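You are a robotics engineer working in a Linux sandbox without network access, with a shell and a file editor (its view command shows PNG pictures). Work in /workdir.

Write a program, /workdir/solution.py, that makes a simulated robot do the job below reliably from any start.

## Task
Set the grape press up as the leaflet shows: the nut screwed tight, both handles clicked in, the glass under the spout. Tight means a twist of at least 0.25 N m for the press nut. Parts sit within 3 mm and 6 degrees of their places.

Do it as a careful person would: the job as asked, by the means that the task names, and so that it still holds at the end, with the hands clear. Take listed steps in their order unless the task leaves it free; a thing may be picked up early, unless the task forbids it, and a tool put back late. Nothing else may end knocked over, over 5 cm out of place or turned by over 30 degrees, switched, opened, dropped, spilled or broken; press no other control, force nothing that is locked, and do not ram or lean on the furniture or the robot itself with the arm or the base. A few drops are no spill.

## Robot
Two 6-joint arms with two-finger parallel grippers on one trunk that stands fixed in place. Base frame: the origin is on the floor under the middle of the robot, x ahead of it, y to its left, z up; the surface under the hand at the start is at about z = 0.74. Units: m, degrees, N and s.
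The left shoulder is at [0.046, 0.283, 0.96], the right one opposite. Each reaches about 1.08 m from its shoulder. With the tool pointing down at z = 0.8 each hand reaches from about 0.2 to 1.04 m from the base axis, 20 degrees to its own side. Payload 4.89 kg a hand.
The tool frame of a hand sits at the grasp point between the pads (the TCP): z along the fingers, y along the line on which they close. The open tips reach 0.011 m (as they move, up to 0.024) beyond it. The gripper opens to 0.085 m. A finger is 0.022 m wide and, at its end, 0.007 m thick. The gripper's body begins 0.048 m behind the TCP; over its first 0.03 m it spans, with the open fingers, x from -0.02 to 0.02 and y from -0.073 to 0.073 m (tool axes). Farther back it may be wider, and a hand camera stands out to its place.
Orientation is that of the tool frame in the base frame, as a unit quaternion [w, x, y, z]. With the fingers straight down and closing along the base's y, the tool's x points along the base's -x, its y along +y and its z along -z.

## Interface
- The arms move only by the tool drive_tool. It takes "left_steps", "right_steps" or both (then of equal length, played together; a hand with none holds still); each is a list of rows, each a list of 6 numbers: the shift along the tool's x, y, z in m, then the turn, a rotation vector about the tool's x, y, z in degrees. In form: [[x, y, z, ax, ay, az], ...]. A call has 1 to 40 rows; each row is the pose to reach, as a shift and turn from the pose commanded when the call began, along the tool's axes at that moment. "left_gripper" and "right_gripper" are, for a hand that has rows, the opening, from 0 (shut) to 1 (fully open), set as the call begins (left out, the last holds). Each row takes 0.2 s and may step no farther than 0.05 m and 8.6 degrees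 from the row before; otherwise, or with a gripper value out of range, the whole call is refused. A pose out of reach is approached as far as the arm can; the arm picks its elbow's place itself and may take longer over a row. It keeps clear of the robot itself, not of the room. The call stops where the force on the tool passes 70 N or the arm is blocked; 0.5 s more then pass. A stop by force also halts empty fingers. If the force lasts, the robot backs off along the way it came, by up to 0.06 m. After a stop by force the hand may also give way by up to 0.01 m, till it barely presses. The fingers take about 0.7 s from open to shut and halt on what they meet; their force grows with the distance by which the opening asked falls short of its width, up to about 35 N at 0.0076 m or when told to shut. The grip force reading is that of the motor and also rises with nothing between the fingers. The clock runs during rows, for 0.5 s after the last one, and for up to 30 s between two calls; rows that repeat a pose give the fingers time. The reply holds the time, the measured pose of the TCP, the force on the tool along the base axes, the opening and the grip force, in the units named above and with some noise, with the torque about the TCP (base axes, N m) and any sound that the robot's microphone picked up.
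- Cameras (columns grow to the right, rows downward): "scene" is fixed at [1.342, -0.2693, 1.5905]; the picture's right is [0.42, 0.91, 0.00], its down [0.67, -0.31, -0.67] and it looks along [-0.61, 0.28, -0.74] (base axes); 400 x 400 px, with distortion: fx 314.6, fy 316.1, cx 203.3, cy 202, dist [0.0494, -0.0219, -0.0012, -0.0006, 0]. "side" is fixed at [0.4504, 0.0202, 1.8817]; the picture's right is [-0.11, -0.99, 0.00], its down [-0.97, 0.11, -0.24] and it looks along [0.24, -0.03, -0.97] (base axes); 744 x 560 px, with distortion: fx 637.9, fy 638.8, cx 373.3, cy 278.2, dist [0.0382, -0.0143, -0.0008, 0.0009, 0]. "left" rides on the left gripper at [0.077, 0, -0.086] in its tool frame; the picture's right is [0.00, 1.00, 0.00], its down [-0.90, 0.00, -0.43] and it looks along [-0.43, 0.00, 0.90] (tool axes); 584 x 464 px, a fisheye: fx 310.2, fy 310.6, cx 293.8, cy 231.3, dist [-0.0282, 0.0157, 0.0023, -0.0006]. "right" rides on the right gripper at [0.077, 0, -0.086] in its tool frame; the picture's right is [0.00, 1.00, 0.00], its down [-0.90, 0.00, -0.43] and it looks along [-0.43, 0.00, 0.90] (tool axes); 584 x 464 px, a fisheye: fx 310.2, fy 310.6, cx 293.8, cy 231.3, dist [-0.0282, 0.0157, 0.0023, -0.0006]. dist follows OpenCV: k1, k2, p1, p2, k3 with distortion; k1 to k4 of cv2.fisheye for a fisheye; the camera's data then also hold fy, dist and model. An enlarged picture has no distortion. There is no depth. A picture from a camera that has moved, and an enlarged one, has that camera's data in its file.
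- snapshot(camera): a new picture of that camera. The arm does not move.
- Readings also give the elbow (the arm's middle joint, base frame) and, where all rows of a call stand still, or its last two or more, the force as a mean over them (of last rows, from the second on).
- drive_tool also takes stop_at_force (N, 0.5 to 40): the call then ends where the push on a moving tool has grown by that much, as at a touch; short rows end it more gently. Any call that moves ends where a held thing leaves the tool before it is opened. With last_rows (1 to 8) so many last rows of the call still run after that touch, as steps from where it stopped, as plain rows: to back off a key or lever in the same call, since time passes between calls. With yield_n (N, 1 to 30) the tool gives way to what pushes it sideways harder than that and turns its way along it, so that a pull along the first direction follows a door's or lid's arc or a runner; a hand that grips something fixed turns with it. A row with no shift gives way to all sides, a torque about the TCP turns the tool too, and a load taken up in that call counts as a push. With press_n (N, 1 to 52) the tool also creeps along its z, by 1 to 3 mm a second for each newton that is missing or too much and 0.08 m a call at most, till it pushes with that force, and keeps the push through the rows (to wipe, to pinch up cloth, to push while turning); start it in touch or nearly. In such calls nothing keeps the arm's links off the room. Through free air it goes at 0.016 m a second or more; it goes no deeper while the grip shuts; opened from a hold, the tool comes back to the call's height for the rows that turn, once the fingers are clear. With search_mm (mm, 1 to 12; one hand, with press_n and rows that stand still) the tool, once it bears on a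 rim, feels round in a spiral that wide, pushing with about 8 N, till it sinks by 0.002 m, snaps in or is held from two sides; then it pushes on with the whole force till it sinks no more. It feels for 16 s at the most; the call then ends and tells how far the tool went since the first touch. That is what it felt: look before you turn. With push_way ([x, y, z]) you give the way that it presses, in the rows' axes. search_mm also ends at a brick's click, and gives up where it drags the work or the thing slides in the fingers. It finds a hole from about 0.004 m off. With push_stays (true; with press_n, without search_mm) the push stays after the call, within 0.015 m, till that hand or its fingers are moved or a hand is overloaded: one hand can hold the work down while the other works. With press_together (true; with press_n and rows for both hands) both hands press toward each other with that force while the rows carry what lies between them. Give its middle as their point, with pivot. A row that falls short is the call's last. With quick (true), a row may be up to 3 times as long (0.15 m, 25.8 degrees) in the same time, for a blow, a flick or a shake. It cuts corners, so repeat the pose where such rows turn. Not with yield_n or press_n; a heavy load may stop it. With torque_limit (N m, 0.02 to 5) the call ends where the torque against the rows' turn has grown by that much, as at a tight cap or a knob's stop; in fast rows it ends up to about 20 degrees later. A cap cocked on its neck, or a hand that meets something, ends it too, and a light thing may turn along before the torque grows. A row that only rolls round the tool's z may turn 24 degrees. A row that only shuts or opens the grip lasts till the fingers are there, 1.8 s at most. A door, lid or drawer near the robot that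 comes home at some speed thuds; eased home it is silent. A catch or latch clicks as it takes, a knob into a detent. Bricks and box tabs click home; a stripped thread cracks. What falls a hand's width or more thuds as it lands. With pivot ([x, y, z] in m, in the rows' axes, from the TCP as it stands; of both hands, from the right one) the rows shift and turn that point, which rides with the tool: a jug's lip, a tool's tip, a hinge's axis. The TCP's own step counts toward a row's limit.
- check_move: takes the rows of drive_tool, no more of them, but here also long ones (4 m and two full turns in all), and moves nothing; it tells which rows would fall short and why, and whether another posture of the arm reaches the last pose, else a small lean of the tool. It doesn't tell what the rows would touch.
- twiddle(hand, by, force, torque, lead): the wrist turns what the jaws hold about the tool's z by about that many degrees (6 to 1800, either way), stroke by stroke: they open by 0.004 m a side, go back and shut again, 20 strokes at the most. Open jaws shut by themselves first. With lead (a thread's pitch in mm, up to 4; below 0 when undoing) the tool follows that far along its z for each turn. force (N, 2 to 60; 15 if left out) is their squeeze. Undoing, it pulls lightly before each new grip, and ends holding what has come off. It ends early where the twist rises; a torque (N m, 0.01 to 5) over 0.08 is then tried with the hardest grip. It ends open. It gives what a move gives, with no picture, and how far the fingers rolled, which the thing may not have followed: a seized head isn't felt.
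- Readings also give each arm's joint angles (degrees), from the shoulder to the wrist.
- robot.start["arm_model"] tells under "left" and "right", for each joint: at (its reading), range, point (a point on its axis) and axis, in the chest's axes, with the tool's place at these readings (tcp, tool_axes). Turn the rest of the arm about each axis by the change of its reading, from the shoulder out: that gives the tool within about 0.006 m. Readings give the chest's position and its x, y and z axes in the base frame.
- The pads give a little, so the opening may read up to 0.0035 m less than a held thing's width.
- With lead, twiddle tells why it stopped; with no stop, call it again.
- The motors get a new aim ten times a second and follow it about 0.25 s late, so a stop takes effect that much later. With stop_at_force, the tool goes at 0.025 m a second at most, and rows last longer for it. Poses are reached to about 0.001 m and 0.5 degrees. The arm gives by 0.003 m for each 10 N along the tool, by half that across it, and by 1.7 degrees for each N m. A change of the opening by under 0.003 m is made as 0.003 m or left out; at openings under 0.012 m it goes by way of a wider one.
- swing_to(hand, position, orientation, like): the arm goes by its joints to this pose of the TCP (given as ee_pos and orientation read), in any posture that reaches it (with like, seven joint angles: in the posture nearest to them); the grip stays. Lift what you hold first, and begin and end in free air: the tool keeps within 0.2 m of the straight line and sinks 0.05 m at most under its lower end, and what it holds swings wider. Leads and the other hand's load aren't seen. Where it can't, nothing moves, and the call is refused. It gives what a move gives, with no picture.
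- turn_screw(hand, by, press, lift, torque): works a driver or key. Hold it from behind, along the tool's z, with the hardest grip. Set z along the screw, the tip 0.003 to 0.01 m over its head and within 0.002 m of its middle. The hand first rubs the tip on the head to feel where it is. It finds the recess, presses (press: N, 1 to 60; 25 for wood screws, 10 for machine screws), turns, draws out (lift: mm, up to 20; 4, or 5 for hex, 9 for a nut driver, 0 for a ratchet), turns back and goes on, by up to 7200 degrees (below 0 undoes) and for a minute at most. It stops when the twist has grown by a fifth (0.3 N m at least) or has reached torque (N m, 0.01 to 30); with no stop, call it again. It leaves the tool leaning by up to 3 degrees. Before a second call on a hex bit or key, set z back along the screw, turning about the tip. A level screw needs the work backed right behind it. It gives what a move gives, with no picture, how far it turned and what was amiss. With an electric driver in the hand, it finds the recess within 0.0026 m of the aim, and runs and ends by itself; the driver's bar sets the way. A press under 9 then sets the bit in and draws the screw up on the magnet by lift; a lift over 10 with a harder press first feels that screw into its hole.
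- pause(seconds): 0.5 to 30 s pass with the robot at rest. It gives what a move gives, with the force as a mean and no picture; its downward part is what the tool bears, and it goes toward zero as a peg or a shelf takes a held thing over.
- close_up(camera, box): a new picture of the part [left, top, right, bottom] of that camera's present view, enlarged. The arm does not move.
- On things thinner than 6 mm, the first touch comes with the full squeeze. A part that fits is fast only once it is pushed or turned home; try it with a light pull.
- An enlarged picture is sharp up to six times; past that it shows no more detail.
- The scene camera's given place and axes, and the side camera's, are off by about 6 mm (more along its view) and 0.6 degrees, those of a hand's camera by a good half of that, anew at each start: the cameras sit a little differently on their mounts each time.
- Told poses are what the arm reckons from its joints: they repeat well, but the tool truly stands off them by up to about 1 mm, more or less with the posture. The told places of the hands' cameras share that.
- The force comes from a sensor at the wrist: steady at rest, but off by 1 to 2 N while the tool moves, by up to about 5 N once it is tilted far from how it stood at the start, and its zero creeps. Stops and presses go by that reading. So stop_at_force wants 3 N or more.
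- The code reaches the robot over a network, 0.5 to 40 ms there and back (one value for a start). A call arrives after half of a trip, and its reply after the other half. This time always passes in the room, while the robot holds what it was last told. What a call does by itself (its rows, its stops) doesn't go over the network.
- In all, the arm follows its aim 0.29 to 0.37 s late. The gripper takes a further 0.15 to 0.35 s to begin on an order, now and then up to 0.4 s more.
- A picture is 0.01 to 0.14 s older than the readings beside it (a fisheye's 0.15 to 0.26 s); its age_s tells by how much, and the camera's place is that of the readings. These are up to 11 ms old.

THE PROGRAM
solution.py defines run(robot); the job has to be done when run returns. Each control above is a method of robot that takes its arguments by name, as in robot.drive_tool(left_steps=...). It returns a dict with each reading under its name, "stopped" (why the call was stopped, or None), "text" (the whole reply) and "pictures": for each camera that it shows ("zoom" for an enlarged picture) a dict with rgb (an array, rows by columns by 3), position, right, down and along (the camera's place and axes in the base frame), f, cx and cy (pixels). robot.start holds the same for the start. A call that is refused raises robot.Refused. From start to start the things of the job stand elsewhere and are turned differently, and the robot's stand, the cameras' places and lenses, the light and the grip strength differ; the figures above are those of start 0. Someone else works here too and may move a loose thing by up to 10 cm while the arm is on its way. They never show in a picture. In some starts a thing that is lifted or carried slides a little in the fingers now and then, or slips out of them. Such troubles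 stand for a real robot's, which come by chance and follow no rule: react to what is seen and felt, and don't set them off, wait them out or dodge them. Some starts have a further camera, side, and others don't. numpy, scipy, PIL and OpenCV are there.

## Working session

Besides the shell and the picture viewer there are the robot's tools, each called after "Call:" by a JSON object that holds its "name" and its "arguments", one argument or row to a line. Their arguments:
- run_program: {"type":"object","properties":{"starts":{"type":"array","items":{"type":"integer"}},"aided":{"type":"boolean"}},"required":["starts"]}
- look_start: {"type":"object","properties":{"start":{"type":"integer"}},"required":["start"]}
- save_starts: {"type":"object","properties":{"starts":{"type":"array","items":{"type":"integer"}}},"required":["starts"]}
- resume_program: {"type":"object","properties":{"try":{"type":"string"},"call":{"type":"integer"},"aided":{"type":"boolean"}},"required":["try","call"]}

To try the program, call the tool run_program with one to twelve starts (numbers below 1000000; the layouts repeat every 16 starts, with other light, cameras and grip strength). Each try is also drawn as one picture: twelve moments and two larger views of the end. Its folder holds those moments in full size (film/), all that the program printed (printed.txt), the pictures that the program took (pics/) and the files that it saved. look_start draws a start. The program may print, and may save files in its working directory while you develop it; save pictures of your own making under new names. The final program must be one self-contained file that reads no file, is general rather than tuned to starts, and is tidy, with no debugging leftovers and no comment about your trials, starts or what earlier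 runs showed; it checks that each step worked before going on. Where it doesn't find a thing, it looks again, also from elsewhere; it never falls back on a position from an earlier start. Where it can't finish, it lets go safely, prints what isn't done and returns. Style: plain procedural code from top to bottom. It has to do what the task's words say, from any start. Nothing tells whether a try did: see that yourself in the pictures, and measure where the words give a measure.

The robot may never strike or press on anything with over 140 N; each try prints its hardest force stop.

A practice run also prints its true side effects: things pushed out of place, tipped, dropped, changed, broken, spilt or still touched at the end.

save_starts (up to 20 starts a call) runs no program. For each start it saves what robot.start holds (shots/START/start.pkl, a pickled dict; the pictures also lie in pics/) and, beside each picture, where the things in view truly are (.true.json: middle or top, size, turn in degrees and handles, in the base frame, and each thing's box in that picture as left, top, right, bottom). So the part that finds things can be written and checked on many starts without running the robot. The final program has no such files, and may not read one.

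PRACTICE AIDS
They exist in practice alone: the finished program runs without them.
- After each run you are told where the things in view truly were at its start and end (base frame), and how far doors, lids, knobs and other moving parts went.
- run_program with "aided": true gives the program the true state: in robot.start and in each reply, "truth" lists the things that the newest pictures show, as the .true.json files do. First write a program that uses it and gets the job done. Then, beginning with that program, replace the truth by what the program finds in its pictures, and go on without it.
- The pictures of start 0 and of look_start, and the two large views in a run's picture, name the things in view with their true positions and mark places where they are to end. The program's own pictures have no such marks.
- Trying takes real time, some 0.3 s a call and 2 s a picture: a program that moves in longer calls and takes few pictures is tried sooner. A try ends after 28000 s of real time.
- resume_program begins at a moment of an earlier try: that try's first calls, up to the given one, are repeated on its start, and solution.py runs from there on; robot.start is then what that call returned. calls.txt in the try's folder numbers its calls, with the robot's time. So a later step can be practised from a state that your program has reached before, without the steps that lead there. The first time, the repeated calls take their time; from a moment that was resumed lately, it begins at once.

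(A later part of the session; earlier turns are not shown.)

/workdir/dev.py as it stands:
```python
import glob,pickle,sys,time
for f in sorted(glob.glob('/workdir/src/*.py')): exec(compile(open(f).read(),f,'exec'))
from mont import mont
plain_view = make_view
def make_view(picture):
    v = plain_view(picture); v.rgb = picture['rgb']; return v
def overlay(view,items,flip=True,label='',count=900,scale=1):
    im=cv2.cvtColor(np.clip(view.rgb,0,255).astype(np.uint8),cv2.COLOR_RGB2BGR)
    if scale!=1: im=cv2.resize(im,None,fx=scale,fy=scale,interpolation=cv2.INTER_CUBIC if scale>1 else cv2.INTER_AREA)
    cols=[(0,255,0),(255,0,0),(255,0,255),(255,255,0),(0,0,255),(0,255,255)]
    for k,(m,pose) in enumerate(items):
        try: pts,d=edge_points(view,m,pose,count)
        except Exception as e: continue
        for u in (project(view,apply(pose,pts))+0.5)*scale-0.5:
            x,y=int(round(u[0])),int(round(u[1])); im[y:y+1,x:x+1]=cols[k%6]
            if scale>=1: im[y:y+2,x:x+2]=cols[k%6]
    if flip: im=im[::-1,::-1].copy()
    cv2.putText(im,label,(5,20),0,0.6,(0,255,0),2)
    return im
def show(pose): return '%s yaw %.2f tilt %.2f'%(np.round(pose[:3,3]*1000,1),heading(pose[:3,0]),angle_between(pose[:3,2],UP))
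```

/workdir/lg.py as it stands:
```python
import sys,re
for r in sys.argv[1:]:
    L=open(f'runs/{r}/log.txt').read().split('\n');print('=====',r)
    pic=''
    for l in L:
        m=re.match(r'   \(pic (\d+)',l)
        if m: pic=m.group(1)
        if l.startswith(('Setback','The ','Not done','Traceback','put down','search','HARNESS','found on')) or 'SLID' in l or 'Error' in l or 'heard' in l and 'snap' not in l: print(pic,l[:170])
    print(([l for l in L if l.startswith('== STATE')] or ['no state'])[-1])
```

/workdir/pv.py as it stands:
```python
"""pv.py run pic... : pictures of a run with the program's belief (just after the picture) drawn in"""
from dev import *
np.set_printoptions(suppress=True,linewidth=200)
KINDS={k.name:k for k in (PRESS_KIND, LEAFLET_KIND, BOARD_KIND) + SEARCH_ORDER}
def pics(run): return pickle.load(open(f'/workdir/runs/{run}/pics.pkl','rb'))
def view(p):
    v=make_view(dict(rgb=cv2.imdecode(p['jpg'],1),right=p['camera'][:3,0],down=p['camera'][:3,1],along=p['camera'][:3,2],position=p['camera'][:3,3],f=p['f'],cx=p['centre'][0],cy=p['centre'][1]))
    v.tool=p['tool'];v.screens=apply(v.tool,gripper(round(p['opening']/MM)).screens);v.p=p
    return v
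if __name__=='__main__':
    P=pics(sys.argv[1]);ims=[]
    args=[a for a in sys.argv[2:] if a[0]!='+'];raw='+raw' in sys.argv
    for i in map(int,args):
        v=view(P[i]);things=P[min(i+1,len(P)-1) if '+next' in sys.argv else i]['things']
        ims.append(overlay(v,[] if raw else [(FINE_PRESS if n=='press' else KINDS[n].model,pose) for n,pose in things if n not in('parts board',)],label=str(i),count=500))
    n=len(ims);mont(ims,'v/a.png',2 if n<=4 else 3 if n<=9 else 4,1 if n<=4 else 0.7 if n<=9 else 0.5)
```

Call:
{"name": "run_program", "arguments": {
  "starts": [123,125,126,127,128,129,130,131,132,133,140,156],
  "aided": true
}}

```text
start 123: the program ran to its end; ended at 1133 s after 334 calls; force stops 0; side effects: none; picture: runs/028_start123/film.png
truly, at the start (base frame, m): grape press middle [0.582, 0.043, 0.853], turned -2.0 degrees; half round board middle [0.478, 0.305, 0.766], turned 10.0 degrees; half round board middle [0.435, -0.226, 0.754], turned -149.0 degrees; notched block middle [0.64, 0.458, 0.761], turned -50.0 degrees; notched block middle [0.653, -0.18, 0.761], turned -9.0 degrees; notched block middle [0.683, 0.239, 0.761], turned 155.0 degrees; notched block middle [0.782, -0.182, 0.759], turned 15.0 degrees; thrust plate middle [0.5, 0.471, 0.762], turned 125.0 degrees; brass grate middle [0.62, -0.301, 0.771], turned -94.0 degrees; tasting glass middle [0.502, -0.348, 0.778], turned 110.0 degrees; press nut middle [0.747, -0.317, 0.764], turned 85.0 degrees; press handle middle [0.765, 0.449, 0.756], turned 60.0 degrees; press handle middle [0.604, 0.364, 0.761], turned 124.0 degrees; pale press parts board middle [0.609, 0.352, 0.754], turned -91.0 degrees; dark press parts board middle [0.624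, -0.231, 0.752], turned -94.0 degrees; press leaflet middle [0.929, 0.261, 0.873], turned -82.0 degrees
truly, at the end (base frame, m): grape press middle [0.582, 0.043, 0.853], turned -2.0 degrees; half round board middle [0.515, 0.131, 0.768], turned 51.0 degrees; half round board middle [0.547, 0.075, 0.884], turned -1.0 degrees; notched block middle [0.64, 0.458, 0.761], turned -50.0 degrees; notched block middle [0.653, -0.18, 0.761], turned -9.0 degrees; notched block middle [0.683, 0.239, 0.761], turned 155.0 degrees; notched block middle [0.782, -0.182, 0.759], turned 15.0 degrees; thrust plate middle [0.5, 0.471, 0.762], turned 125.0 degrees; brass grate middle [0.639, 0.041, 0.837], turned -1.0 degrees; tasting glass middle [0.502, -0.348, 0.778], turned 110.0 degrees; press nut middle [0.747, -0.317, 0.764], turned 85.0 degrees; press handle middle [0.765, 0.449, 0.756], turned 60.0 degrees; press handle middle [0.604, 0.364, 0.761], turned 124.0 degrees; pale press parts board middle [0.609, 0.352, 0.754], turned -91.0 degrees
open 10

start 125: the program ran to its end; ended at 1292 s after 575 calls; force stops 0; side effects: none; picture: runs/028_start125/film.png
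truly, at the start (base frame, m): grape press middle [0.63, 0.1, 0.853], turned -90.0 degrees; half round board middle [0.446, 0.265, 0.76], turned 103.0 degrees; half round board middle [0.492, -0.092, 0.766], turned 89.0 degrees; notched block middle [0.668, 0.343, 0.761], turned -18.0 degrees; notched block middle [0.77, -0.047, 0.76], turned -121.0 degrees; notched block middle [0.792, 0.303, 0.749], turned 97.0 degrees; notched block middle [0.708, -0.138, 0.761], turned 158.0 degrees; thrust plate middle [0.446, 0.494, 0.758], turned 6.0 degrees; brass grate middle [0.63, -0.252, 0.771], turned -90.0 degrees; tasting glass middle [0.458, -0.246, 0.766], turned -108.0 degrees; press nut middle [0.75, -0.237, 0.764], turned -177.0 degrees; press handle middle [0.646, 0.438, 0.761], turned 161.0 degrees; press handle middle [0.578, 0.43, 0.761], turned -178.0 degrees; pale press parts board middle [0.613, 0.394, 0.754], turned -88.0 degrees; dark press parts board middle [0.63, -0.182, 0.752], turned -90.0 degrees; press leaflet middle [0.928, 0.303, 0.873], turned -93.0 degrees
truly, at the end (base frame, m): grape press middle [0.63, 0.1, 0.853], turned -90.0 degrees; half round board middle [0.661, 0.135, 0.884], turned -90.0 degrees; half round board middle [0.6, 0.135, 0.884], turned 90.0 degrees; notched block middle [0.631, 0.108, 0.902], turned 0.0 degrees; notched block middle [0.63, 0.162, 0.902], turned -179.0 degrees; notched block middle [0.657, 0.135, 0.915], turned -90.0 degrees; notched block middle [0.604, 0.134, 0.915], turned -90.0 degrees; thrust plate middle [0.63, 0.135, 0.934], turned -45.0 degrees; brass grate middle [0.631, 0.043, 0.837], turned -90.0 degrees; tasting glass middle [0.63, 0.002, 0.78], turned -17.0 degrees; press nut middle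 [0.63, 0.135, 0.956], turned -120.0 degrees; press handle middle [0.606, 0.093, 0.979], turned 138.0 degrees; press handle middle [0.654, 0.177, 0.979], turned -166.0 degrees; pale press parts board middle [0.613, 0.394, 0.754], turned -88.0 degrees
open 0

start 126: the program ran to its end; ended at 1267 s after 557 calls; force stops 0; side effects: none; picture: runs/028_start126/film.png
truly, at the start (base frame, m): grape press middle [0.68, -0.05, 0.853], turned -90.0 degrees; half round board middle [0.489, 0.166, 0.754], turned -100.0 degrees; half round board middle [0.503, -0.233, 0.761], turned 112.0 degrees; notched block middle [0.757, 0.334, 0.761], turned -85.0 degrees; notched block middle [0.636, -0.308, 0.761], turned 94.0 degrees; notched block middle [0.685, 0.218, 0.761], turned 4.0 degrees; notched block middle [0.803, -0.274, 0.761], turned -150.0 degrees; thrust plate middle [0.529, 0.293, 0.761], turned -146.0 degrees; brass grate middle [0.662, -0.414, 0.771], turned -92.0 degrees; tasting glass middle [0.544, -0.417, 0.778], turned -124.0 degrees; press nut middle [0.77, -0.458, 0.764], turned -45.0 degrees; press handle middle [0.68, 0.262, 0.761], turned -135.0 degrees; press handle middle [0.804, 0.334, 0.761], turned -163.0 degrees; dark press parts board middle [0.665, -0.344, 0.752], turned -92.0 degrees; pale press parts board middle [0.68, 0.232, 0.754], turned -90.0 degrees
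truly, at the end (base frame, m): grape press middle [0.68, -0.05, 0.853], turned -90.0 degrees; half round board middle [0.648, -0.014, 0.884], turned 90.0 degrees; half round board middle [0.71, -0.015, 0.884], turned -90.0 degrees; notched block middle [0.652, -0.014, 0.915], turned -89.0 degrees; notched block middle [0.706, -0.013, 0.915], turned -89.0 degrees; notched block middle [0.679, -0.041, 0.902], turned 1.0 degrees; notched block middle [0.679, 0.013, 0.902], turned -180.0 degrees; thrust plate middle [0.679, -0.014, 0.934], turned -174.0 degrees; brass grate middle [0.68, -0.107, 0.837], turned 90.0 degrees; tasting glass middle [0.679, -0.147, 0.78], turned -23.0 degrees; press nut middle [0.68, -0.015, 0.956], turned 63.0 degrees; press handle middle [0.658, -0.057, 0.979], turned 143.0 degrees; press handle middle [0.702, 0.028, 0.979], turned 161.0 degrees; dark press parts board middle [0.665, -0.344, 0.752], turned -92.0 degrees
truly, parts that move: blue gift box left back ear turns from 90 (shut) to 0 (open) degrees: 0 at the start, 0 to 0 on the way, 0 at the end; blue gift box left outer wall turns from 90 (shut) to 0 (open) degrees: -0 at the start, -0 to -0 on the way, -0 at the end
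open 0

start 127: the program ran to its end; ended at 1240 s after 553 calls; force stops 0; side effects: none; picture: runs/028_start127/film.png
truly, at the start (base frame, m): grape press middle [0.63, -0.05, 0.853], turned -90.0 degrees; half round board middle [0.49, 0.189, 0.766], turned 133.0 degrees; half round board middle [0.488, -0.313, 0.766], turned -38.0 degrees; notched block middle [0.718, 0.212, 0.761], turned 84.0 degrees; notched block middle [0.777, -0.44, 0.761], turned -11.0 degrees; notched block middle [0.613, 0.205, 0.761], turned 160.0 degrees; notched block middle [0.682, -0.247, 0.761], turned 163.0 degrees; thrust plate middle [0.519, 0.345, 0.762], turned -5.0 degrees; brass grate middle [0.63, -0.402, 0.771], turned -90.0 degrees; tasting glass middle [0.552, -0.442, 0.778], turned -78.0 degrees; press nut middle [0.743, -0.351, 0.764], turned -17.0 degrees; press handle middle [0.59, 0.288, 0.761], turned -156.0 degrees; press handle middle [0.692, 0.304, 0.761], turned 103.0 degrees; dark press parts board middle [0.63, -0.332, 0.752], turned -90.0 degrees; pale press parts board middle [0.614, 0.237, 0.754], turned -89.0 degrees
truly, at the end (base frame, m): grape press middle [0.63, -0.05, 0.853], turned -90.0 degrees; half round board middle [0.661, -0.016, 0.884], turned -90.0 degrees; half round board middle [0.6, -0.016, 0.884], turned 90.0 degrees; notched block middle [0.657, -0.015, 0.915], turned -89.0 degrees; notched block middle [0.603, -0.015, 0.915], turned 90.0 degrees; notched block middle [0.631, -0.043, 0.902], turned -180.0 degrees; notched block middle [0.63, 0.012, 0.902], turned 180.0 degrees; thrust plate middle [0.63, -0.015, 0.934], turned -33.0 degrees; brass grate middle [0.63, -0.107, 0.837], turned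 90.0 degrees; tasting glass middle [0.629, -0.148, 0.78], turned 24.0 degrees; press nut middle [0.63, -0.015, 0.956], turned 64.0 degrees; press handle middle [0.609, -0.058, 0.979], turned 145.0 degrees; press handle middle [0.651, 0.028, 0.979], turned 57.0 degrees; dark press parts board middle [0.63, -0.332, 0.752], turned -90.0 degrees
open 0

start 128: the program ran to its end; ended at 1223 s after 541 calls; force stops 0; side effects: none; picture: runs/028_start128/film.png
truly, at the start (base frame, m): grape press middle [0.666, -0.01, 0.853], turned 177.0 degrees; half round board middle [0.611, 0.258, 0.759], turned 96.0 degrees; half round board middle [0.622, -0.21, 0.764], turned -40.0 degrees; notched block middle [0.823, 0.386, 0.761], turned 0.0 degrees; notched block middle [0.761, -0.249, 0.761], turned 66.0 degrees; notched block middle [0.818, 0.334, 0.761], turned -172.0 degrees; notched block middle [0.908, -0.163, 0.761], turned 131.0 degrees; thrust plate middle [0.635, 0.381, 0.761], turned -88.0 degrees; brass grate middle [0.78, -0.352, 0.771], turned -90.0 degrees; tasting glass middle [0.619, -0.375, 0.773], turned -168.0 degrees; press nut middle [0.857, -0.39, 0.764], turned -173.0 degrees; press handle middle [0.919, 0.285, 0.761], turned 116.0 degrees; press handle middle [0.88, 0.233, 0.761], turned 163.0 degrees; dark press parts board middle [0.78, -0.282, 0.752], turned -90.0 degrees; pale press parts board middle [0.785, 0.278, 0.754], turned -89.0 degrees
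truly, at the end (base frame, m): grape press middle [0.666, -0.011, 0.853], turned 177.0 degrees; half round board middle [0.702, 0.017, 0.884], turned -2.0 degrees; half round board middle [0.699, -0.043, 0.884], turned 176.0 degrees; notched block middle [0.703, 0.015, 0.915], turned 176.0 degrees; notched block middle [0.674, -0.011, 0.902], turned 87.0 degrees; notched block middle [0.7, -0.04, 0.915], turned -3.0 degrees; notched block middle [0.728, -0.015, 0.902], turned -93.0 degrees; thrust plate middle [0.701, -0.012, 0.934], turned -132.0 degrees; brass grate middle [0.609, -0.008, 0.837], turned -3.0 degrees; tasting glass middle [0.567, -0.005, 0.78], turned -153.0 degrees; press nut middle [0.701, -0.012, 0.956], turned 125.0 degrees; press handle middle [0.673, 0.027, 0.979], turned 58.0 degrees; press handle middle [0.729, -0.052, 0.979], turned 163.0 degrees
truly, parts that move: blue gift box left inner wall turns from 90 (shut) to 0 (open) degrees: 0 at the start, 0 to 0 on the way, 0 at the end; blue gift box right inner wall turns from 90 (shut) to 0 (open) degrees: 0 at the start, 0 to 0 on the way, 0 at the end
open 0

start 129: the program ran to its end; ended at 1365 s after 592 calls; force stops 0; side effects: none; picture: runs/028_start129/film.png
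truly, at the start (base frame, m): grape press middle [0.657, -0.058, 0.853], turned -178.0 degrees; half round board middle [0.625, 0.206, 0.766], turned -103.0 degrees; half round board middle [0.544, -0.263, 0.754], turned 128.0 degrees; notched block middle [0.705, 0.177, 0.761], turned -90.0 degrees; notched block middle [0.681, -0.272, 0.761], turned -118.0 degrees; notched block middle [0.809, 0.186, 0.761], turned 38.0 degrees; notched block middle [0.854, -0.267, 0.761], turned -133.0 degrees; thrust plate middle [0.656, 0.339, 0.762], turned 142.0 degrees; brass grate middle [0.737, -0.401, 0.771], turned -96.0 degrees; tasting glass middle [0.652, -0.393, 0.778], turned -96.0 degrees; press nut middle [0.825, -0.417, 0.764], turned 2.0 degrees; press handle middle [0.883, 0.3, 0.756], turned -11.0 degrees; press handle middle [0.796, 0.301, 0.761], turned -136.0 degrees; pale press parts board middle [0.73, 0.232, 0.754], turned -90.0 degrees; dark press parts board middle [0.743, -0.332, 0.752], turned -96.0 degrees
truly, at the end (base frame, m): grape press middle [0.657, -0.059, 0.853], turned -178.0 degrees; half round board middle [0.693, -0.088, 0.884], turned -179.0 degrees; half round board middle [0.692, -0.027, 0.884], turned 2.0 degrees; notched block middle [0.72, -0.057, 0.902], turned -89.0 degrees; notched block middle [0.666, -0.058, 0.902], turned -89.0 degrees; notched block middle [0.692, -0.031, 0.915], turned 1.0 degrees; notched block middle [0.692, -0.084, 0.915], turned -179.0 degrees; thrust plate middle [0.692, -0.057, 0.934], turned 125.0 degrees; brass grate middle [0.599, -0.06, 0.837], turned 2.0 degrees; tasting glass middle [0.559, -0.062, 0.78], turned -83.0 degrees; press nut middle [0.692, -0.058, 0.956], turned -50.0 degrees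; press handle middle [0.723, -0.094, 0.979], turned -162.0 degrees; press handle middle [0.661, -0.021, 0.979], turned 46.0 degrees
open 0

start 130: the program ran to its end; ended at 1250 s after 562 calls; force stops 0; side effects: none; picture: runs/028_start130/film.png
truly, at the start (base frame, m): grape press middle [0.647, 0.052, 0.853], turned -1.0 degrees; half round board middle [0.497, 0.238, 0.76], turned 46.0 degrees; half round board middle [0.561, -0.135, 0.766], turned -168.0 degrees; notched block middle [0.81, 0.28, 0.761], turned 48.0 degrees; notched block middle [0.803, -0.204, 0.761], turned 92.0 degrees; notched block middle [0.795, 0.4, 0.761], turned 136.0 degrees; notched block middle [0.716, -0.213, 0.761], turned 91.0 degrees; thrust plate middle [0.543, 0.393, 0.762], turned 166.0 degrees; brass grate middle [0.662, -0.299, 0.771], turned -93.0 degrees; tasting glass middle [0.526, -0.31, 0.778], turned -156.0 degrees; press nut middle [0.799, -0.327, 0.764], turned 25.0 degrees; press handle middle [0.691, 0.28, 0.761], turned 165.0 degrees; press handle middle [0.745, 0.252, 0.761], turned -169.0 degrees; pale press parts board middle [0.68, 0.332, 0.754], turned -90.0 degrees; dark press parts board middle [0.665, -0.229, 0.752], turned -93.0 degrees
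truly, at the end (base frame, m): grape press middle [0.647, 0.052, 0.853], turned -1.0 degrees; half round board middle [0.611, 0.022, 0.884], turned 179.0 degrees; half round board middle [0.612, 0.082, 0.884], turned 0.0 degrees; notched block middle [0.585, 0.052, 0.902], turned -91.0 degrees; notched block middle [0.612, 0.079, 0.915], turned -1.0 degrees; notched block middle [0.612, 0.026, 0.915], turned 179.0 degrees; notched block middle [0.639, 0.051, 0.902], turned 89.0 degrees; thrust plate middle [0.611, 0.053, 0.934], turned 123.0 degrees; brass grate middle [0.704, 0.051, 0.837], turned -1.0 degrees; tasting glass middle [0.745, 0.051, 0.78], turned 5.0 degrees; press nut middle [0.612, 0.052, 0.956], turned -57.0 degrees; press handle middle [0.638, 0.012, 0.979], turned 174.0 degrees; press handle middle [0.585, 0.093, 0.979], turned 161.0 degrees; pale press parts board middle [0.68, 0.332, 0.754], turned -90.0 degrees
truly, parts that move: blue gift box front wall turns from 90 (shut) to 0 (open) degrees: 0 at the start, 0 to 0 on the way, 0 at the end; blue gift box left inner wall turns from 90 (shut) to 0 (open) degrees: 0 at the start, 0 to 0 on the way, 0 at the end
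open 0

start 131: the program ran to its end; ended at 2048 s after 1001 calls; force stops 0; side effects: press handle1 is still touched; picture: runs/028_start131/film.png
truly, at the start (base frame, m): grape press middle [0.63, 0.1, 0.853], turned -90.0 degrees; half round board middle [0.491, 0.363, 0.766], turned -19.0 degrees; half round board middle [0.442, -0.081, 0.754], turned 87.0 degrees; notched block middle [0.62, 0.342, 0.761], turned 73.0 degrees; notched block middle [0.587, -0.093, 0.761], turned -166.0 degrees; notched block middle [0.765, 0.329, 0.761], turned 60.0 degrees; notched block middle [0.726, -0.269, 0.761], turned 157.0 degrees; thrust plate middle [0.517, 0.471, 0.762], turned 115.0 degrees; brass grate middle [0.63, -0.252, 0.771], turned -90.0 degrees; tasting glass middle [0.532, -0.308, 0.778], turned -72.0 degrees; press nut middle [0.76, -0.14, 0.764], turned -115.0 degrees; press handle middle [0.687, 0.314, 0.761], turned 109.0 degrees; press handle middle [0.698, 0.391, 0.761], turned -166.0 degrees; dark press parts board middle [0.63, -0.182, 0.752], turned -90.0 degrees; pale press parts board middle [0.63, 0.382, 0.754], turned -90.0 degrees; press leaflet middle [0.915, 0.295, 0.873], turned -91.0 degrees
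truly, at the end (base frame, m): grape press middle [0.63, 0.1, 0.853], turned -90.0 degrees; half round board middle [0.661, 0.136, 0.884], turned -90.0 degrees; half round board middle [0.601, 0.135, 0.884], turned 90.0 degrees; notched block middle [0.631, 0.108, 0.902], turned -1.0 degrees; notched block middle [0.631, 0.162, 0.902], turned -178.0 degrees; notched block middle [0.657, 0.135, 0.915], turned -90.0 degrees; notched block middle [0.602, 0.135, 0.915], turned -90.0 degrees; thrust plate middle [0.63, 0.135, 0.934], turned 86.0 degrees; brass grate middle [0.63, 0.044, 0.837], turned -90.0 degrees; tasting glass middle [0.532, -0.308, 0.778], turned -72.0 degrees; press nut middle [0.63, 0.135, 0.956], turned -142.0 degrees; press handle middle [0.668, 0.165, 0.979], turned 166.0 degrees; press handle middle [0.592, 0.106, 0.979], turned 150.0 degrees; pale press parts board middle [0.63, 0.382, 0.754], turned -90.0 degrees; dark press parts board middle [0.63, -0.182, 0.752], turned -90.0 degrees; press leaflet middle [0.915, 0.295, 0.873], turned -91.0 degrees
truly, parts that move: blue gift box left back ear turns from 90 (shut) to 0 (open) degrees: 0 at the start, 0 to 0 on the way, 0 at the end; blue gift box left outer wall turns from 90 (shut) to 0 (open) degrees: -0 at the start, -0 to -0 on the way, -0 at the end; blue gift box left lid wing turns from 90 (shut) to 0 (open) degrees: 0 at the start, 0 to 0 on the way, 0 at the end
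 DEV.calls > DEV.cap: raise OSError('call cap')
                            ^^^^^^^^^^^^^^^^^^^^^^^^^
OSError: call cap

start 132: the program ran to its end; ended at 1198 s after 541 calls; force stops 0; side effects: none; picture: runs/028_start132/film.png
truly, at the start (base frame, m): grape press middle [0.78, 0.0, 0.853], turned -90.0 degrees; half round board middle [0.637, 0.224, 0.766], turned -114.0 degrees; half round board middle [0.659, -0.242, 0.766], turned 30.0 degrees; notched block middle [0.845, 0.401, 0.761], turned 47.0 degrees; notched block middle [0.753, -0.235, 0.761], turned -89.0 degrees; notched block middle [0.852, 0.23, 0.761], turned 59.0 degrees; notched block middle [0.834, -0.208, 0.761], turned 151.0 degrees; thrust plate middle [0.592, 0.373, 0.757], turned 98.0 degrees; brass grate middle [0.779, -0.36, 0.771], turned -89.0 degrees; tasting glass middle [0.617, -0.407, 0.773], turned -28.0 degrees; press nut middle [0.934, -0.353, 0.762], turned 141.0 degrees; press handle middle [0.798, 0.316, 0.761], turned 111.0 degrees; press handle middle [0.783, 0.264, 0.761], turned 172.0 degrees; dark press parts board middle [0.778, -0.29, 0.752], turned -89.0 degrees; pale press parts board middle [0.768, 0.295, 0.754], turned -91.0 degrees
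truly, at the end (base frame, m): grape press middle [0.78, 0.0, 0.853], turned -90.0 degrees; half round board middle [0.811, 0.036, 0.884], turned -90.0 degrees; half round board middle [0.75, 0.035, 0.884], turned 90.0 degrees; notched block middle [0.753, 0.034, 0.915], turned 90.0 degrees; notched block middle [0.807, 0.035, 0.915], turned -90.0 degrees; notched block middle [0.781, 0.008, 0.902], turned 0.0 degrees; notched block middle [0.78, 0.062, 0.902], turned 180.0 degrees; thrust plate middle [0.78, 0.035, 0.934], turned 68.0 degrees; brass grate middle [0.78, -0.056, 0.837], turned 90.0 degrees; tasting glass middle [0.78, -0.1, 0.78], turned 83.0 degrees; press nut middle [0.78, 0.035, 0.956], turned -140.0 degrees; press handle middle [0.817, 0.066, 0.979], turned -147.0 degrees; press handle middle [0.743, 0.004, 0.979], turned 172.0 degrees
truly, parts that move: blue gift box back wall turns from 90 (shut) to 0 (open) degrees: -0 at the start, -0 to -0 on the way, -0 at the end; blue gift box left back ear turns from 90 (shut) to 0 (open) degrees: 0 at the start, 0 to 0 on the way, 0 at the end; blue gift box left inner wall turns from 90 (shut) to 0 (open) degrees: 0 at the start, 0 to 0 on the way, 0 at the end; blue gift box left wall top turns from 90 (shut) to 0 (open) degrees: 0 at the start, 0 to 0 on the way, 0 at the end; blue gift box left lid wing turns from 90 (shut) to 0 (open) degrees: 0 at the start, 0 to 0 on the way, 0 at the end; blue gift box tuck flap turns from 90 (shut) to 0 (open) degrees: -0 at the start, -0 to -0 on the way, -0 at the end
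open 0

start 133: the program ran to its end; ended at 1330 s after 593 calls; force stops 0; side effects: none; picture: runs/028_start133/film.png
truly, at the start (base frame, m): grape press middle [0.764, -0.055, 0.853], turned -90.0 degrees; half round board middle [0.574, 0.122, 0.762], turned -77.0 degrees; half round board middle [0.571, -0.224, 0.764], turned 2.0 degrees; notched block middle [0.86, 0.341, 0.761], turned -89.0 degrees; notched block middle [0.773, -0.337, 0.761], turned 179.0 degrees; notched block middle [0.867, 0.18, 0.761], turned 72.0 degrees; notched block middle [0.737, -0.253, 0.761], turned -90.0 degrees; thrust plate middle [0.594, 0.37, 0.76], turned -134.0 degrees; brass grate middle [0.73, -0.402, 0.771], turned -90.0 degrees; tasting glass middle [0.653, -0.436, 0.778], turned 101.0 degrees; press nut middle [0.848, -0.283, 0.764], turned -7.0 degrees; press handle middle [0.671, 0.241, 0.761], turned -168.0 degrees; press handle middle [0.674, 0.127, 0.761], turned 85.0 degrees; pale press parts board middle [0.739, 0.239, 0.754], turned -93.0 degrees; dark press parts board middle [0.73, -0.332, 0.752], turned -90.0 degrees
truly, at the end (base frame, m): grape press middle [0.764, -0.055, 0.853], turned -90.0 degrees; half round board middle [0.794, -0.02, 0.884], turned -89.0 degrees; half round board middle [0.734, -0.021, 0.884], turned 90.0 degrees; notched block middle [0.736, -0.02, 0.915], turned 90.0 degrees; notched block middle [0.79, -0.021, 0.915], turned -90.0 degrees; notched block middle [0.765, -0.048, 0.902], turned 0.0 degrees; notched block middle [0.764, 0.007, 0.902], turned 180.0 degrees; thrust plate middle [0.763, -0.02, 0.934], turned -169.0 degrees; brass grate middle [0.763, -0.112, 0.837], turned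 90.0 degrees; tasting glass middle [0.763, -0.154, 0.78], turned -145.0 degrees; press nut middle [0.764, -0.02, 0.956], turned 37.0 degrees; press handle middle [0.802, 0.009, 0.979], turned 145.0 degrees; press handle middle [0.725, -0.05, 0.979], turned 139.0 degrees
open 0

start 140: the program ran to its end; ended at 1221 s after 538 calls; force stops 0; side effects: none; picture: runs/028_start140/film.png
truly, at the start (base frame, m): grape press middle [0.738, -0.121, 0.853], turned 0.0 degrees; half round board middle [0.556, 0.106, 0.762], turned -172.0 degrees; half round board middle [0.522, -0.38, 0.76], turned 175.0 degrees; notched block middle [0.681, 0.122, 0.761], turned 35.0 degrees; notched block middle [0.73, -0.35, 0.761], turned 44.0 degrees; notched block middle [0.77, 0.166, 0.761], turned 98.0 degrees; notched block middle [0.83, -0.332, 0.761], turned 39.0 degrees; thrust plate middle [0.659, 0.273, 0.762], turned -28.0 degrees; brass grate middle [0.711, -0.44, 0.771], turned -88.0 degrees; tasting glass middle [0.626, -0.474, 0.778], turned -132.0 degrees; press nut middle [0.752, -0.512, 0.758], turned -176.0 degrees; press handle middle [0.852, 0.116, 0.761], turned 162.0 degrees; press handle middle [0.795, 0.301, 0.761], turned -179.0 degrees; dark press parts board middle [0.708, -0.37, 0.752], turned -88.0 degrees; pale press parts board middle [0.73, 0.174, 0.754], turned -91.0 degrees
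truly, at the end (base frame, m): grape press middle [0.738, -0.121, 0.853], turned 0.0 degrees; half round board middle [0.702, -0.151, 0.884], turned -180.0 degrees; half round board middle [0.703, -0.091, 0.884], turned 0.0 degrees; notched block middle [0.676, -0.121, 0.902], turned -90.0 degrees; notched block middle [0.73, -0.121, 0.902], turned 91.0 degrees; notched block middle [0.703, -0.148, 0.915], turned -179.0 degrees; notched block middle [0.703, -0.094, 0.915], turned 0.0 degrees; thrust plate middle [0.703, -0.121, 0.934], turned -76.0 degrees; brass grate middle [0.795, -0.121, 0.837], turned -180.0 degrees; tasting glass middle [0.837, -0.121, 0.78], turned 47.0 degrees; press nut middle [0.703, -0.121, 0.956], turned 150.0 degrees; press handle middle [0.745, -0.145, 0.979], turned 112.0 degrees; press handle middle [0.662, -0.097, 0.979], turned 160.0 degrees; dark press parts board middle [0.708, -0.37, 0.752], turned -88.0 degrees
truly, parts that move: blue gift box left inner wall turns from 90 (shut) to 0 (open) degrees: 0 at the start, 0 to 0 on the way, 0 at the end
open 0

start 156: the program ran to its end; ended at 1567 s after 686 calls; force stops 0; side effects: none; picture: runs/028_start156/film.png
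truly, at the start (base frame, m): grape press middle [0.738, -0.121, 0.853], turned 0.0 degrees; half round board middle [0.556, 0.106, 0.762], turned -172.0 degrees; half round board middle [0.522, -0.38, 0.76], turned 175.0 degrees; notched block middle [0.681, 0.123, 0.761], turned 35.0 degrees; notched block middle [0.73, -0.349, 0.761], turned 44.0 degrees; notched block middle [0.77, 0.167, 0.761], turned 98.0 degrees; notched block middle [0.83, -0.332, 0.761], turned 39.0 degrees; thrust plate middle [0.659, 0.273, 0.762], turned -28.0 degrees; brass grate middle [0.711, -0.44, 0.771], turned -88.0 degrees; tasting glass middle [0.626, -0.474, 0.778], turned -132.0 degrees; press nut middle [0.752, -0.512, 0.758], turned -176.0 degrees; press handle middle [0.852, 0.116, 0.761], turned 162.0 degrees; press handle middle [0.795, 0.302, 0.761], turned -179.0 degrees; dark press parts board middle [0.708, -0.37, 0.752], turned -88.0 degrees; pale press parts board middle [0.73, 0.174, 0.754], turned -91.0 degrees
truly, at the end (base frame, m): grape press middle [0.738, -0.121, 0.853], turned 0.0 degrees; half round board middle [0.704, -0.151, 0.884], turned -180.0 degrees; half round board middle [0.704, -0.09, 0.884], turned 0.0 degrees; notched block middle [0.676, -0.122, 0.902], turned -90.0 degrees; notched block middle [0.731, -0.121, 0.902], turned 90.0 degrees; notched block middle [0.704, -0.148, 0.915], turned 1.0 degrees; notched block middle [0.703, -0.094, 0.915], turned 0.0 degrees; thrust plate middle [0.703, -0.12, 0.934], turned -67.0 degrees; brass grate middle [0.796, -0.121, 0.837], turned -180.0 degrees; tasting glass middle [0.837, -0.121, 0.78], turned 51.0 degrees; press nut middle [0.703, -0.121, 0.956], turned 151.0 degrees; press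 handle middle [0.745, -0.144, 0.979], turned 112.0 degrees; press handle middle [0.661, -0.098, 0.979], turned 116.0 degrees; dark press parts board middle [0.708, -0.37, 0.752], turned -88.0 degrees
truly, parts that move: blue gift box front wall turns from 90 (shut) to 0 (open) degrees: 0 at the start, 0 to 0 on the way, 0 at the end; blue gift box left outer wall turns from 90 (shut) to 0 (open) degrees: -0 at the start, -0 to -0 on the way, -0 at the end; blue gift box left lid wing turns from 90 (shut) to 0 (open) degrees: 0 at the start, 0 to 0 on the way, 0 at the end; blue gift box left back ear turns from 90 (shut) to 0 (open) degrees: 0 at the start, 0 to 0 on the way, 0 at the end
open 0
```

```bash
cd /workdir; python lg.py 028_start123 028_start131 028_start156 028_start129 028_start133 028_start125 028_start130 028_start126 028_start127 028_start128 028_start132 028_start140
```

```text
===== 028_start123
46    [114 drive_tool: stopped in row 6 (left hand): the held thing left the tool | ['heard: thud']]
46 Setback: the half round board has slipped out of the fingers
79 Setback: there is no way to hold the half round board
87 Setback: there is no way to hold the half round board
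95 Setback: there is no way to hold the half round board
103 Setback: there is no way to hold the half round board
111 Setback: there is no way to hold the half round board
119 Setback: there is no way to hold the half round board
127 Setback: there is no way to hold the half round board
135 Setback: there is no way to hold the half round board
135 Not done: the half round board isn't in its place.
135 Not done: the notched block isn't in its place.
135 Not done: the notched block isn't in its place.
135 Not done: the notched block isn't in its place.
135 Not done: the notched block isn't in its place.
135 Not done: the thrust plate isn't in its place.
135 Not done: the nut isn't in its place.
135 Not done: the handle isn't in its place.
135 Not done: the handle isn't in its place.
135 Not done: the glass isn't in its place.
== STATE setback9 call 333 t 1127.1 real 1512 cpu 545
===== 028_start131
134 Setback: the notched block doesn't go in
136 put down notched block [ 547.4 -147.7  767.5] yaw -179.8 tilt 0.2
159 Setback: the notched block doesn't go in
161 put down notched block [ 546.3 -147.5  763.7] yaw 180.0 tilt 0.3
176 in hand [0.1 0.3 0.1 0.1 -0.0 -0.4] 0.54  [1.6 0.1 0.7 0.0 -2.2 0.1] 0.86 SLID
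184 Setback: the notched block doesn't go in
186 put down notched block [ 546.2 -147.2  761.8] yaw -0.3 tilt 0.1
271 Setback: no loose handle is to be seen
313 put down handle [544.8 383.2 760.7] yaw 17.1 tilt 90.1
323 Traceback (most recent call last):
323     if DEV.calls > DEV.cap: raise OSError('call cap')
323 OSError: call cap
== STATE crash call 1001 t 2047.7 real 1841 cpu 246
===== 028_start156
95    [246 drive_tool: stopped in row 13 (left hand): the held thing left the tool | ['heard: thud']]
95 Setback: the notched block has slipped out of the fingers
168 Setback: the handle doesn't go in
170 put down handle [645.  105.8 763.7] yaw -59.8 tilt 90.2
== STATE open0 call 664 t 1518.9 real 1496 cpu 211
===== 028_start129
45 Setback: the fingers didn't get round the half round board
150 put down handle [646.3 197.4 761.3] yaw -37.1 tilt 90.3
== STATE open0 call 564 t 1312.4 real 1348 cpu 173
===== 028_start133
119 Setback: the nut has moved
145 Setback: the handle isn't to be felt
== STATE open0 call 565 t 1284.3 real 1346 cpu 150
===== 028_start125
143 put down handle [529.7 357.5 761.6] yaw 57.3 tilt 90.1
== STATE open0 call 555 t 1260.1 real 1288 cpu 142
===== 028_start130
== STATE open0 call 533 t 1196.0 real 1281 cpu 129
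===== 028_start126
95 Setback: the notched block has moved
== STATE open0 call 537 t 1234.3 real 1273 cpu 152
===== 028_start127
== STATE open0 call 525 t 1190.7 real 1263 cpu 133
===== 028_start128
== STATE open0 call 521 t 1188.7 real 1220 cpu 124
===== 028_start132
== STATE open0 call 521 t 1165.8 real 1207 cpu 124
===== 028_start140
== STATE open0 call 516 t 1172.3 real 1202 cpu 121
```

```bash
cd /workdir && grep -n -A75 "slipped" runs/028_start123/log.txt | cut -c1-170 | grep -v "(pic" | head -50; python pv.py 028_start123 74 75 76 77 +next
```

```text
94:Setback: the half round board has slipped out of the fingers
95-== STATE setback1 call 114 t 267.0 real 478 cpu 67
99-press [-0.3 0.2 0.3 0.1 -0.0 0.2] [0.68 0.67 0.69]
106-press [-0.2 0.4 0.6 -0.0 0.1 -0.2] [0.62 0.69]
107-refit grate [639.9  39.6 817.7] yaw 178.3 tilt 3.1 0.63 [0.61 0.64]
108-SITS grate [-0.9 -1.  -0.6] -0.8
113-found half round board [538.8 111.2 753.6] yaw 50.9 tilt 0.4 0.6
116-refit half round board [539.3 110.8 753.8] yaw 50.4 tilt 1.0 0.75 [0.73 0.76]
117-holds left 0 24
118-holds right 0 24
121-refit half round board [ 420.1 -200.9  738.8] yaw -149.5 tilt 2.0 0.71 [0.68 0.76]
122-holds right 100 24
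123-hold -2.4 1.85 0.012 0.0 [[-0.966, 0.0, 0.259, -0.025], [0.0, 1.0, 0.0, 0.027], [-0.259, 0.0, -0.966, 0.041]]
125-before taking [0.2 -0.4 -0.9 -1.3 -0.5 -0.1] 0.85
126-grip 0.018 -0.1 33.7 [0.  0.4 0.1]
128-in hand [0.1 0.1 0.1 -0.0 0.2 0.6] 0.81 
130-in hand [0.1 0.0 0.1 0.1 -0.1 0.2] 0.82 
132-press [0.9 0.1 -0.4 -0.0 -0.1 0.0] [0.68]
134-in hand [-0.0 0.2 -0.1 -0.0 -0.0 -0.2] 0.83 
136-press [-0.2 0.2 0.0 -0.0 -0.1 0.1] [0.65]
137-touch 0.1 [ 0.2 -0.6  1.2]
140-press [-0.1 -0.6 -0.3 0.0 -0.0 -0.1] [0.64 0.64]
141-refit half round board [547.5  44.2 869.7] yaw -1.5 tilt 1.1 0.73 [0.73 0.73]
142-SITS half round board [-0.6  0.4 -0.4] 1.0
143-== STATE open10 call 172 t 450.8 real 896 cpu 223
146-refit half round board [539.3 110.9 753.5] yaw 50.5 tilt 0.9 0.72 [0.68 0.76]
147-holds left 0 24
148-holds right 0 24
151-refit half round board [539.2 111.1 754.1] yaw 50.6 tilt 0.9 0.71 [0.7  0.72]
152-holds left 0 24
153-holds right 0 24
156-refit half round board [539.3 111.3 754. ] yaw 50.7 tilt 0.9 0.72 [0.72 0.73]
157-holds left 0 24
158-holds right 0 24
161-refit half round board [539.3 111.4 754.1] yaw 50.8 tilt 0.7 0.67 [0.66 0.69]
162-holds left 0 24
163-holds right 0 24
164-Setback: there is no way to hold the half round board
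165-== STATE setback2 call 193 t 535.4 real 970 cpu 263
168-refit half round board [539.2 111.3 754.2] yaw 50.5 tilt 1.1 0.75 [0.74 0.75]
169-holds left 0 24
```

View /workdir/v/a.png

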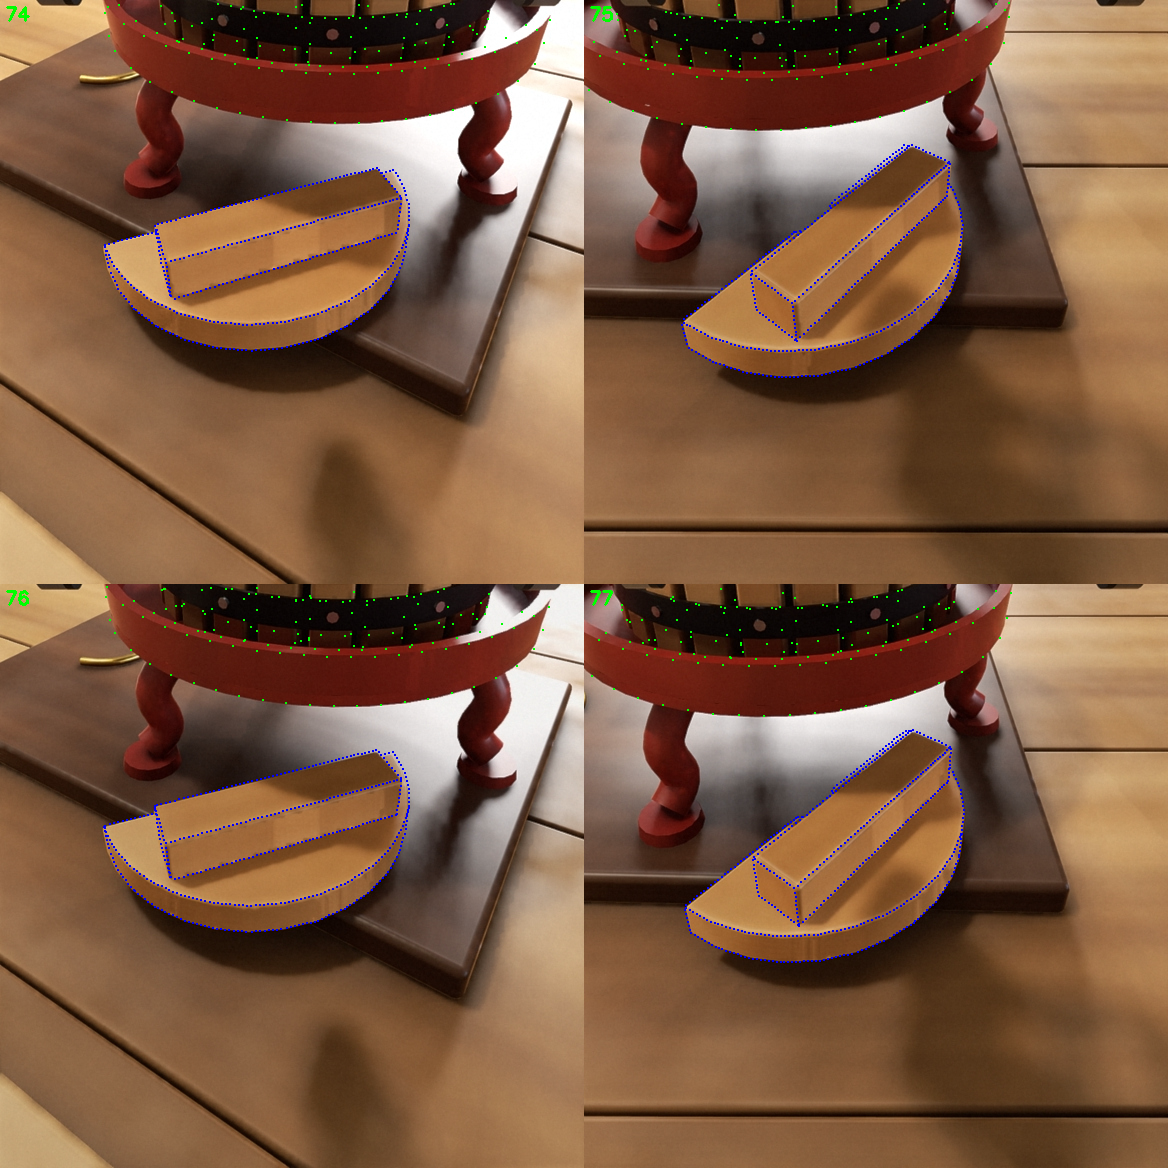

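```bash
cd /workdir && grep -n -B26 -A8 "doesn't go in" runs/028_start131/log.txt | cut -c1-190 | head -120
```

```text
286-touch 8.4 [0.5 0.1 0.8]
287-touch 8.5 [0.3 0.  1.1]
288-touch 10.3 [ 0.4 -0.1  1.3]
289-touch 8.2 [ 0.2 -0.1  1. ]
290-touch 6.6 [0.4 0.  0.2]
291-touch 8.2 [ 0.5 -0.5  1.4]
292-touch 10.6 [-0.1 -0.4  0.5]
293-   (pic 131 call 331 t=676) TRUE held off (tool axes) [ 1.5 -1.1  3.1] tilt 4 (thought 1)
294-in hand [-0.2 0.0 -0.1 0.0 -0.4 -0.0] 0.59  [0.6 0.0 0.8 0.0 1.5 0.0] 0.73 [-1.5 0.1 0.8 0.0 -1.8 0.1] 0.6
295-   (pic 132 call 332 t=676) TRUE held off (tool axes) [ 1.6 -1.1  3.2] tilt 4 (thought 0)
296-press [0.4 0.1 0.2 -0.0 -0.0 -0.1] [0.7]
297-   (pic 133 call 334 t=679) TRUE held off (tool axes) [ 1.4 -0.6  2.7] tilt 4 (thought 1)
298-in hand [-0.0 -0.0 0.2 -0.0 0.0 -0.1] 0.6 
299-   (pic 134 call 335 t=679) TRUE held off (tool axes) [ 1.5 -0.6  2.6] tilt 4 (thought 0)
300-press [-0.2 -0.1 -0.2 -0.0 -0.0 0.1] [0.73]
301-touch 8.2 [ 0.6 -0.2  1.1]
302-touch 8.3 [ 0.8 -0.5  1.3]
303-touch 7.0 [ 0.4 -0.7  0.7]
304-touch 8.1 [ 0.5 -0.4  1.2]
305-touch 8.1 [ 0.7 -0.1  0.8]
306-touch 8.6 [ 0.2 -0.5  0.9]
307-touch 10.7 [ 0.2 -0.5  0.2]
308-touch 8.3 [ 0.2 -0.5  1.2]
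309-touch 10.6 [ 0.5 -0.2  0.5]
310-touch 8.2 [ 1.2 -0.4  0.9]
311-touch 10.5 [ 0.4 -0.1  0.7]
312:Setback: the notched block doesn't go in
313-== STATE setback1 call 358 t 719.1 real 881 cpu 113
314-   (pic 135 call 359 t=719) TRUE held off (tool axes) [ 1.1 -0.6  2.9] tilt 4 (thought 1)
315-in hand [-0.1 -0.0 0.1 -0.0 0.0 0.0] 0.61 
316-   (pic 136 call 361 t=726) TRUE held off (tool axes) [-0.2 -0.   3.8] tilt 5 (thought 0)
317-in hand [0.0 0.1 0.1 -0.0 0.2 0.1] 0.66 
318-put down notched block [ 547.4 -147.7  767.5] yaw -179.8 tilt 0.2
319-   (pic 137 call 368 t=740) 
320-   (pic 138 call 370 t=743) 
--
367-touch 5.8 [ 0.3  1.1 -0.4]
368-touch 5.9 [0.5 1.3 0. ]
369-touch 5.7 [0.2 1.5 0. ]
370-touch 5.8 [0.4 1.1 0. ]
371-touch 5.4 [ 0.2  1.6 -0.4]
372-touch 6.0 [ 0.5  1.4 -0.3]
373-touch 5.4 [-0.4  1.7 -0.2]
374-   (pic 156 call 429 t=859) TRUE held off (tool axes) [ 1.5 -0.7 -0.7] tilt 1 (thought 0)
375-in hand [0.1 0.0 -0.1 0.1 -0.1 0.1] 0.9 
376-   (pic 157 call 430 t=859) TRUE held off (tool axes) [ 1.4 -0.7 -0.6] tilt 1 (thought 0)
377-press [0.4 -0.1 0.1 -0.0 0.0 -0.0] [0.69]
378-   (pic 158 call 432 t=862) TRUE held off (tool axes) [ 1.  -0.7 -0.8] tilt 1 (thought 0)
379-in hand [0.1 -0.0 -0.1 0.1 0.1 -0.0] 0.85 
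380-   (pic 159 call 433 t=862) TRUE held off (tool axes) [ 1.  -0.6 -0.7] tilt 1 (thought 1)
381-press [-0.4 -0.0 -0.3 0.1 -0.0 0.1] [0.7]
382-touch 6.3 [0.4 1.2 0. ]
383-touch 6.5 [-0.1  1.6 -0.2]
384-touch 5.7 [0.2 1.5 0.3]
385-touch 6.0 [0.4 1.3 0.1]
386-touch 6.1 [0.2 1.2 0. ]
387-touch 6.3 [-0.1  1.6 -0.1]
388-touch 6.1 [0.2 1.5 0. ]
389-touch 6.1 [ 0.   1.7 -0.1]
390-touch 6.0 [0.4 1.2 0. ]
391-touch 6.4 [0.  1.4 0. ]
392-touch 5.9 [ 0.1  1.8 -0.1]
393:Setback: the notched block doesn't go in
394-== STATE setback2 call 456 t 902.8 real 1024 cpu 130
395-   (pic 160 call 457 t=903) TRUE held off (tool axes) [ 1.1 -0.7 -0.7] tilt 1 (thought 1)
396-in hand [0.0 -0.0 -0.0 0.1 -0.0 -0.0] 0.87 
397-   (pic 161 call 459 t=909) TRUE held off (tool axes) [-0.  -0.7  1.9] tilt 2 (thought 0)
398-in hand [0.2 0.2 0.0 -0.0 0.0 -0.3] 0.8 
399-put down notched block [ 546.3 -147.5  763.7] yaw 180.0 tilt 0.3
400-   (pic 162 call 466 t=924) 
401-   (pic 163 call 468 t=927) 
--
448-touch 6.1 [-0.3  1.4 -0.7]
449-touch 5.9 [-0.4  1.7 -0.6]
450-touch 5.1 [-0.5  1.8 -0.7]
451-touch 6.0 [-0.3  1.4 -0.6]
452-touch 5.4 [-0.1  1.7 -0.2]
453-touch 6.4 [-0.1  1.5 -0.6]
454-touch 5.3 [-0.5  1.6 -0.5]
455-   (pic 181 call 527 t=1040) TRUE held off (tool axes) [-1.3  0.3 -1.1] tilt 1 (thought 0)
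456-in hand [-0.0 0.1 -0.1 0.0 0.1 0.3] 0.78 
457-   (pic 182 call 528 t=1040) TRUE held off (tool axes) [-1.3  0.3 -1. ] tilt 1 (thought 0)
458-press [0.2 0.0 -0.0 -0.0 0.1 0.0] [0.73]
459-   (pic 183 call 530 t=1043) TRUE held off (tool axes) [-1.5  0.6 -0.8] tilt 1 (thought 0)
460-in hand [0.0 -0.0 -0.1 -0.0 0.2 -0.1] 0.73 
461-   (pic 184 call 531 t=1043) TRUE held off (tool axes) [-1.5  0.6 -0.8] tilt 1 (thought 0)
462-press [-0.4 -0.0 0.1 -0.1 -0.0 -0.1] [0.72]
463-touch 5.2 [ 0.4  1.7 -0.4]
464-touch 6.2 [-0.3  1.3 -0.8]
465-touch 5.3 [-0.1  1.7 -0.9]
466-touch 5.6 [-0.4  1.6 -0.3]
467-touch 6.0 [ 0.4  1.4 -0.3]
468-touch 6.0 [-0.6  1.8 -0.1]
469-touch 5.2 [ 0.1  1.8 -0.8]
470-touch 6.1 [-0.5  1.4 -0.2]
471-touch 5.2 [ 0.2  1.8 -0.4]
472-touch 6.2 [-0.1  1.3 -0.4]
473-touch 5.3 [ 0.1  1.4 -0.6]
474:Setback: the notched block doesn't go in
475-== STATE setback3 call 554 t 1084.0 real 1156 cpu 144
476-   (pic 185 call 555 t=1084) TRUE held off (tool axes) [-1.4  0.3 -0.2] tilt 1 (thought 1)
477-in hand [-0.0 0.0 -0.1 0.0 0.1 0.0] 0.75 
478-   (pic 186 call 557 t=1090) TRUE held off (tool axes) [-1.3 -0.5 -0.4] tilt 1 (thought 0)
479-in hand [0.1 0.2 -0.0 0.0 -0.1 -0.5] 0.74 
480-put down notched block [ 546.2 -147.2  761.8] yaw -0.3 tilt 0.1
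481-   (pic 187 call 564 t=1104) 
482-   (pic 188 call 566 t=1107) 
```

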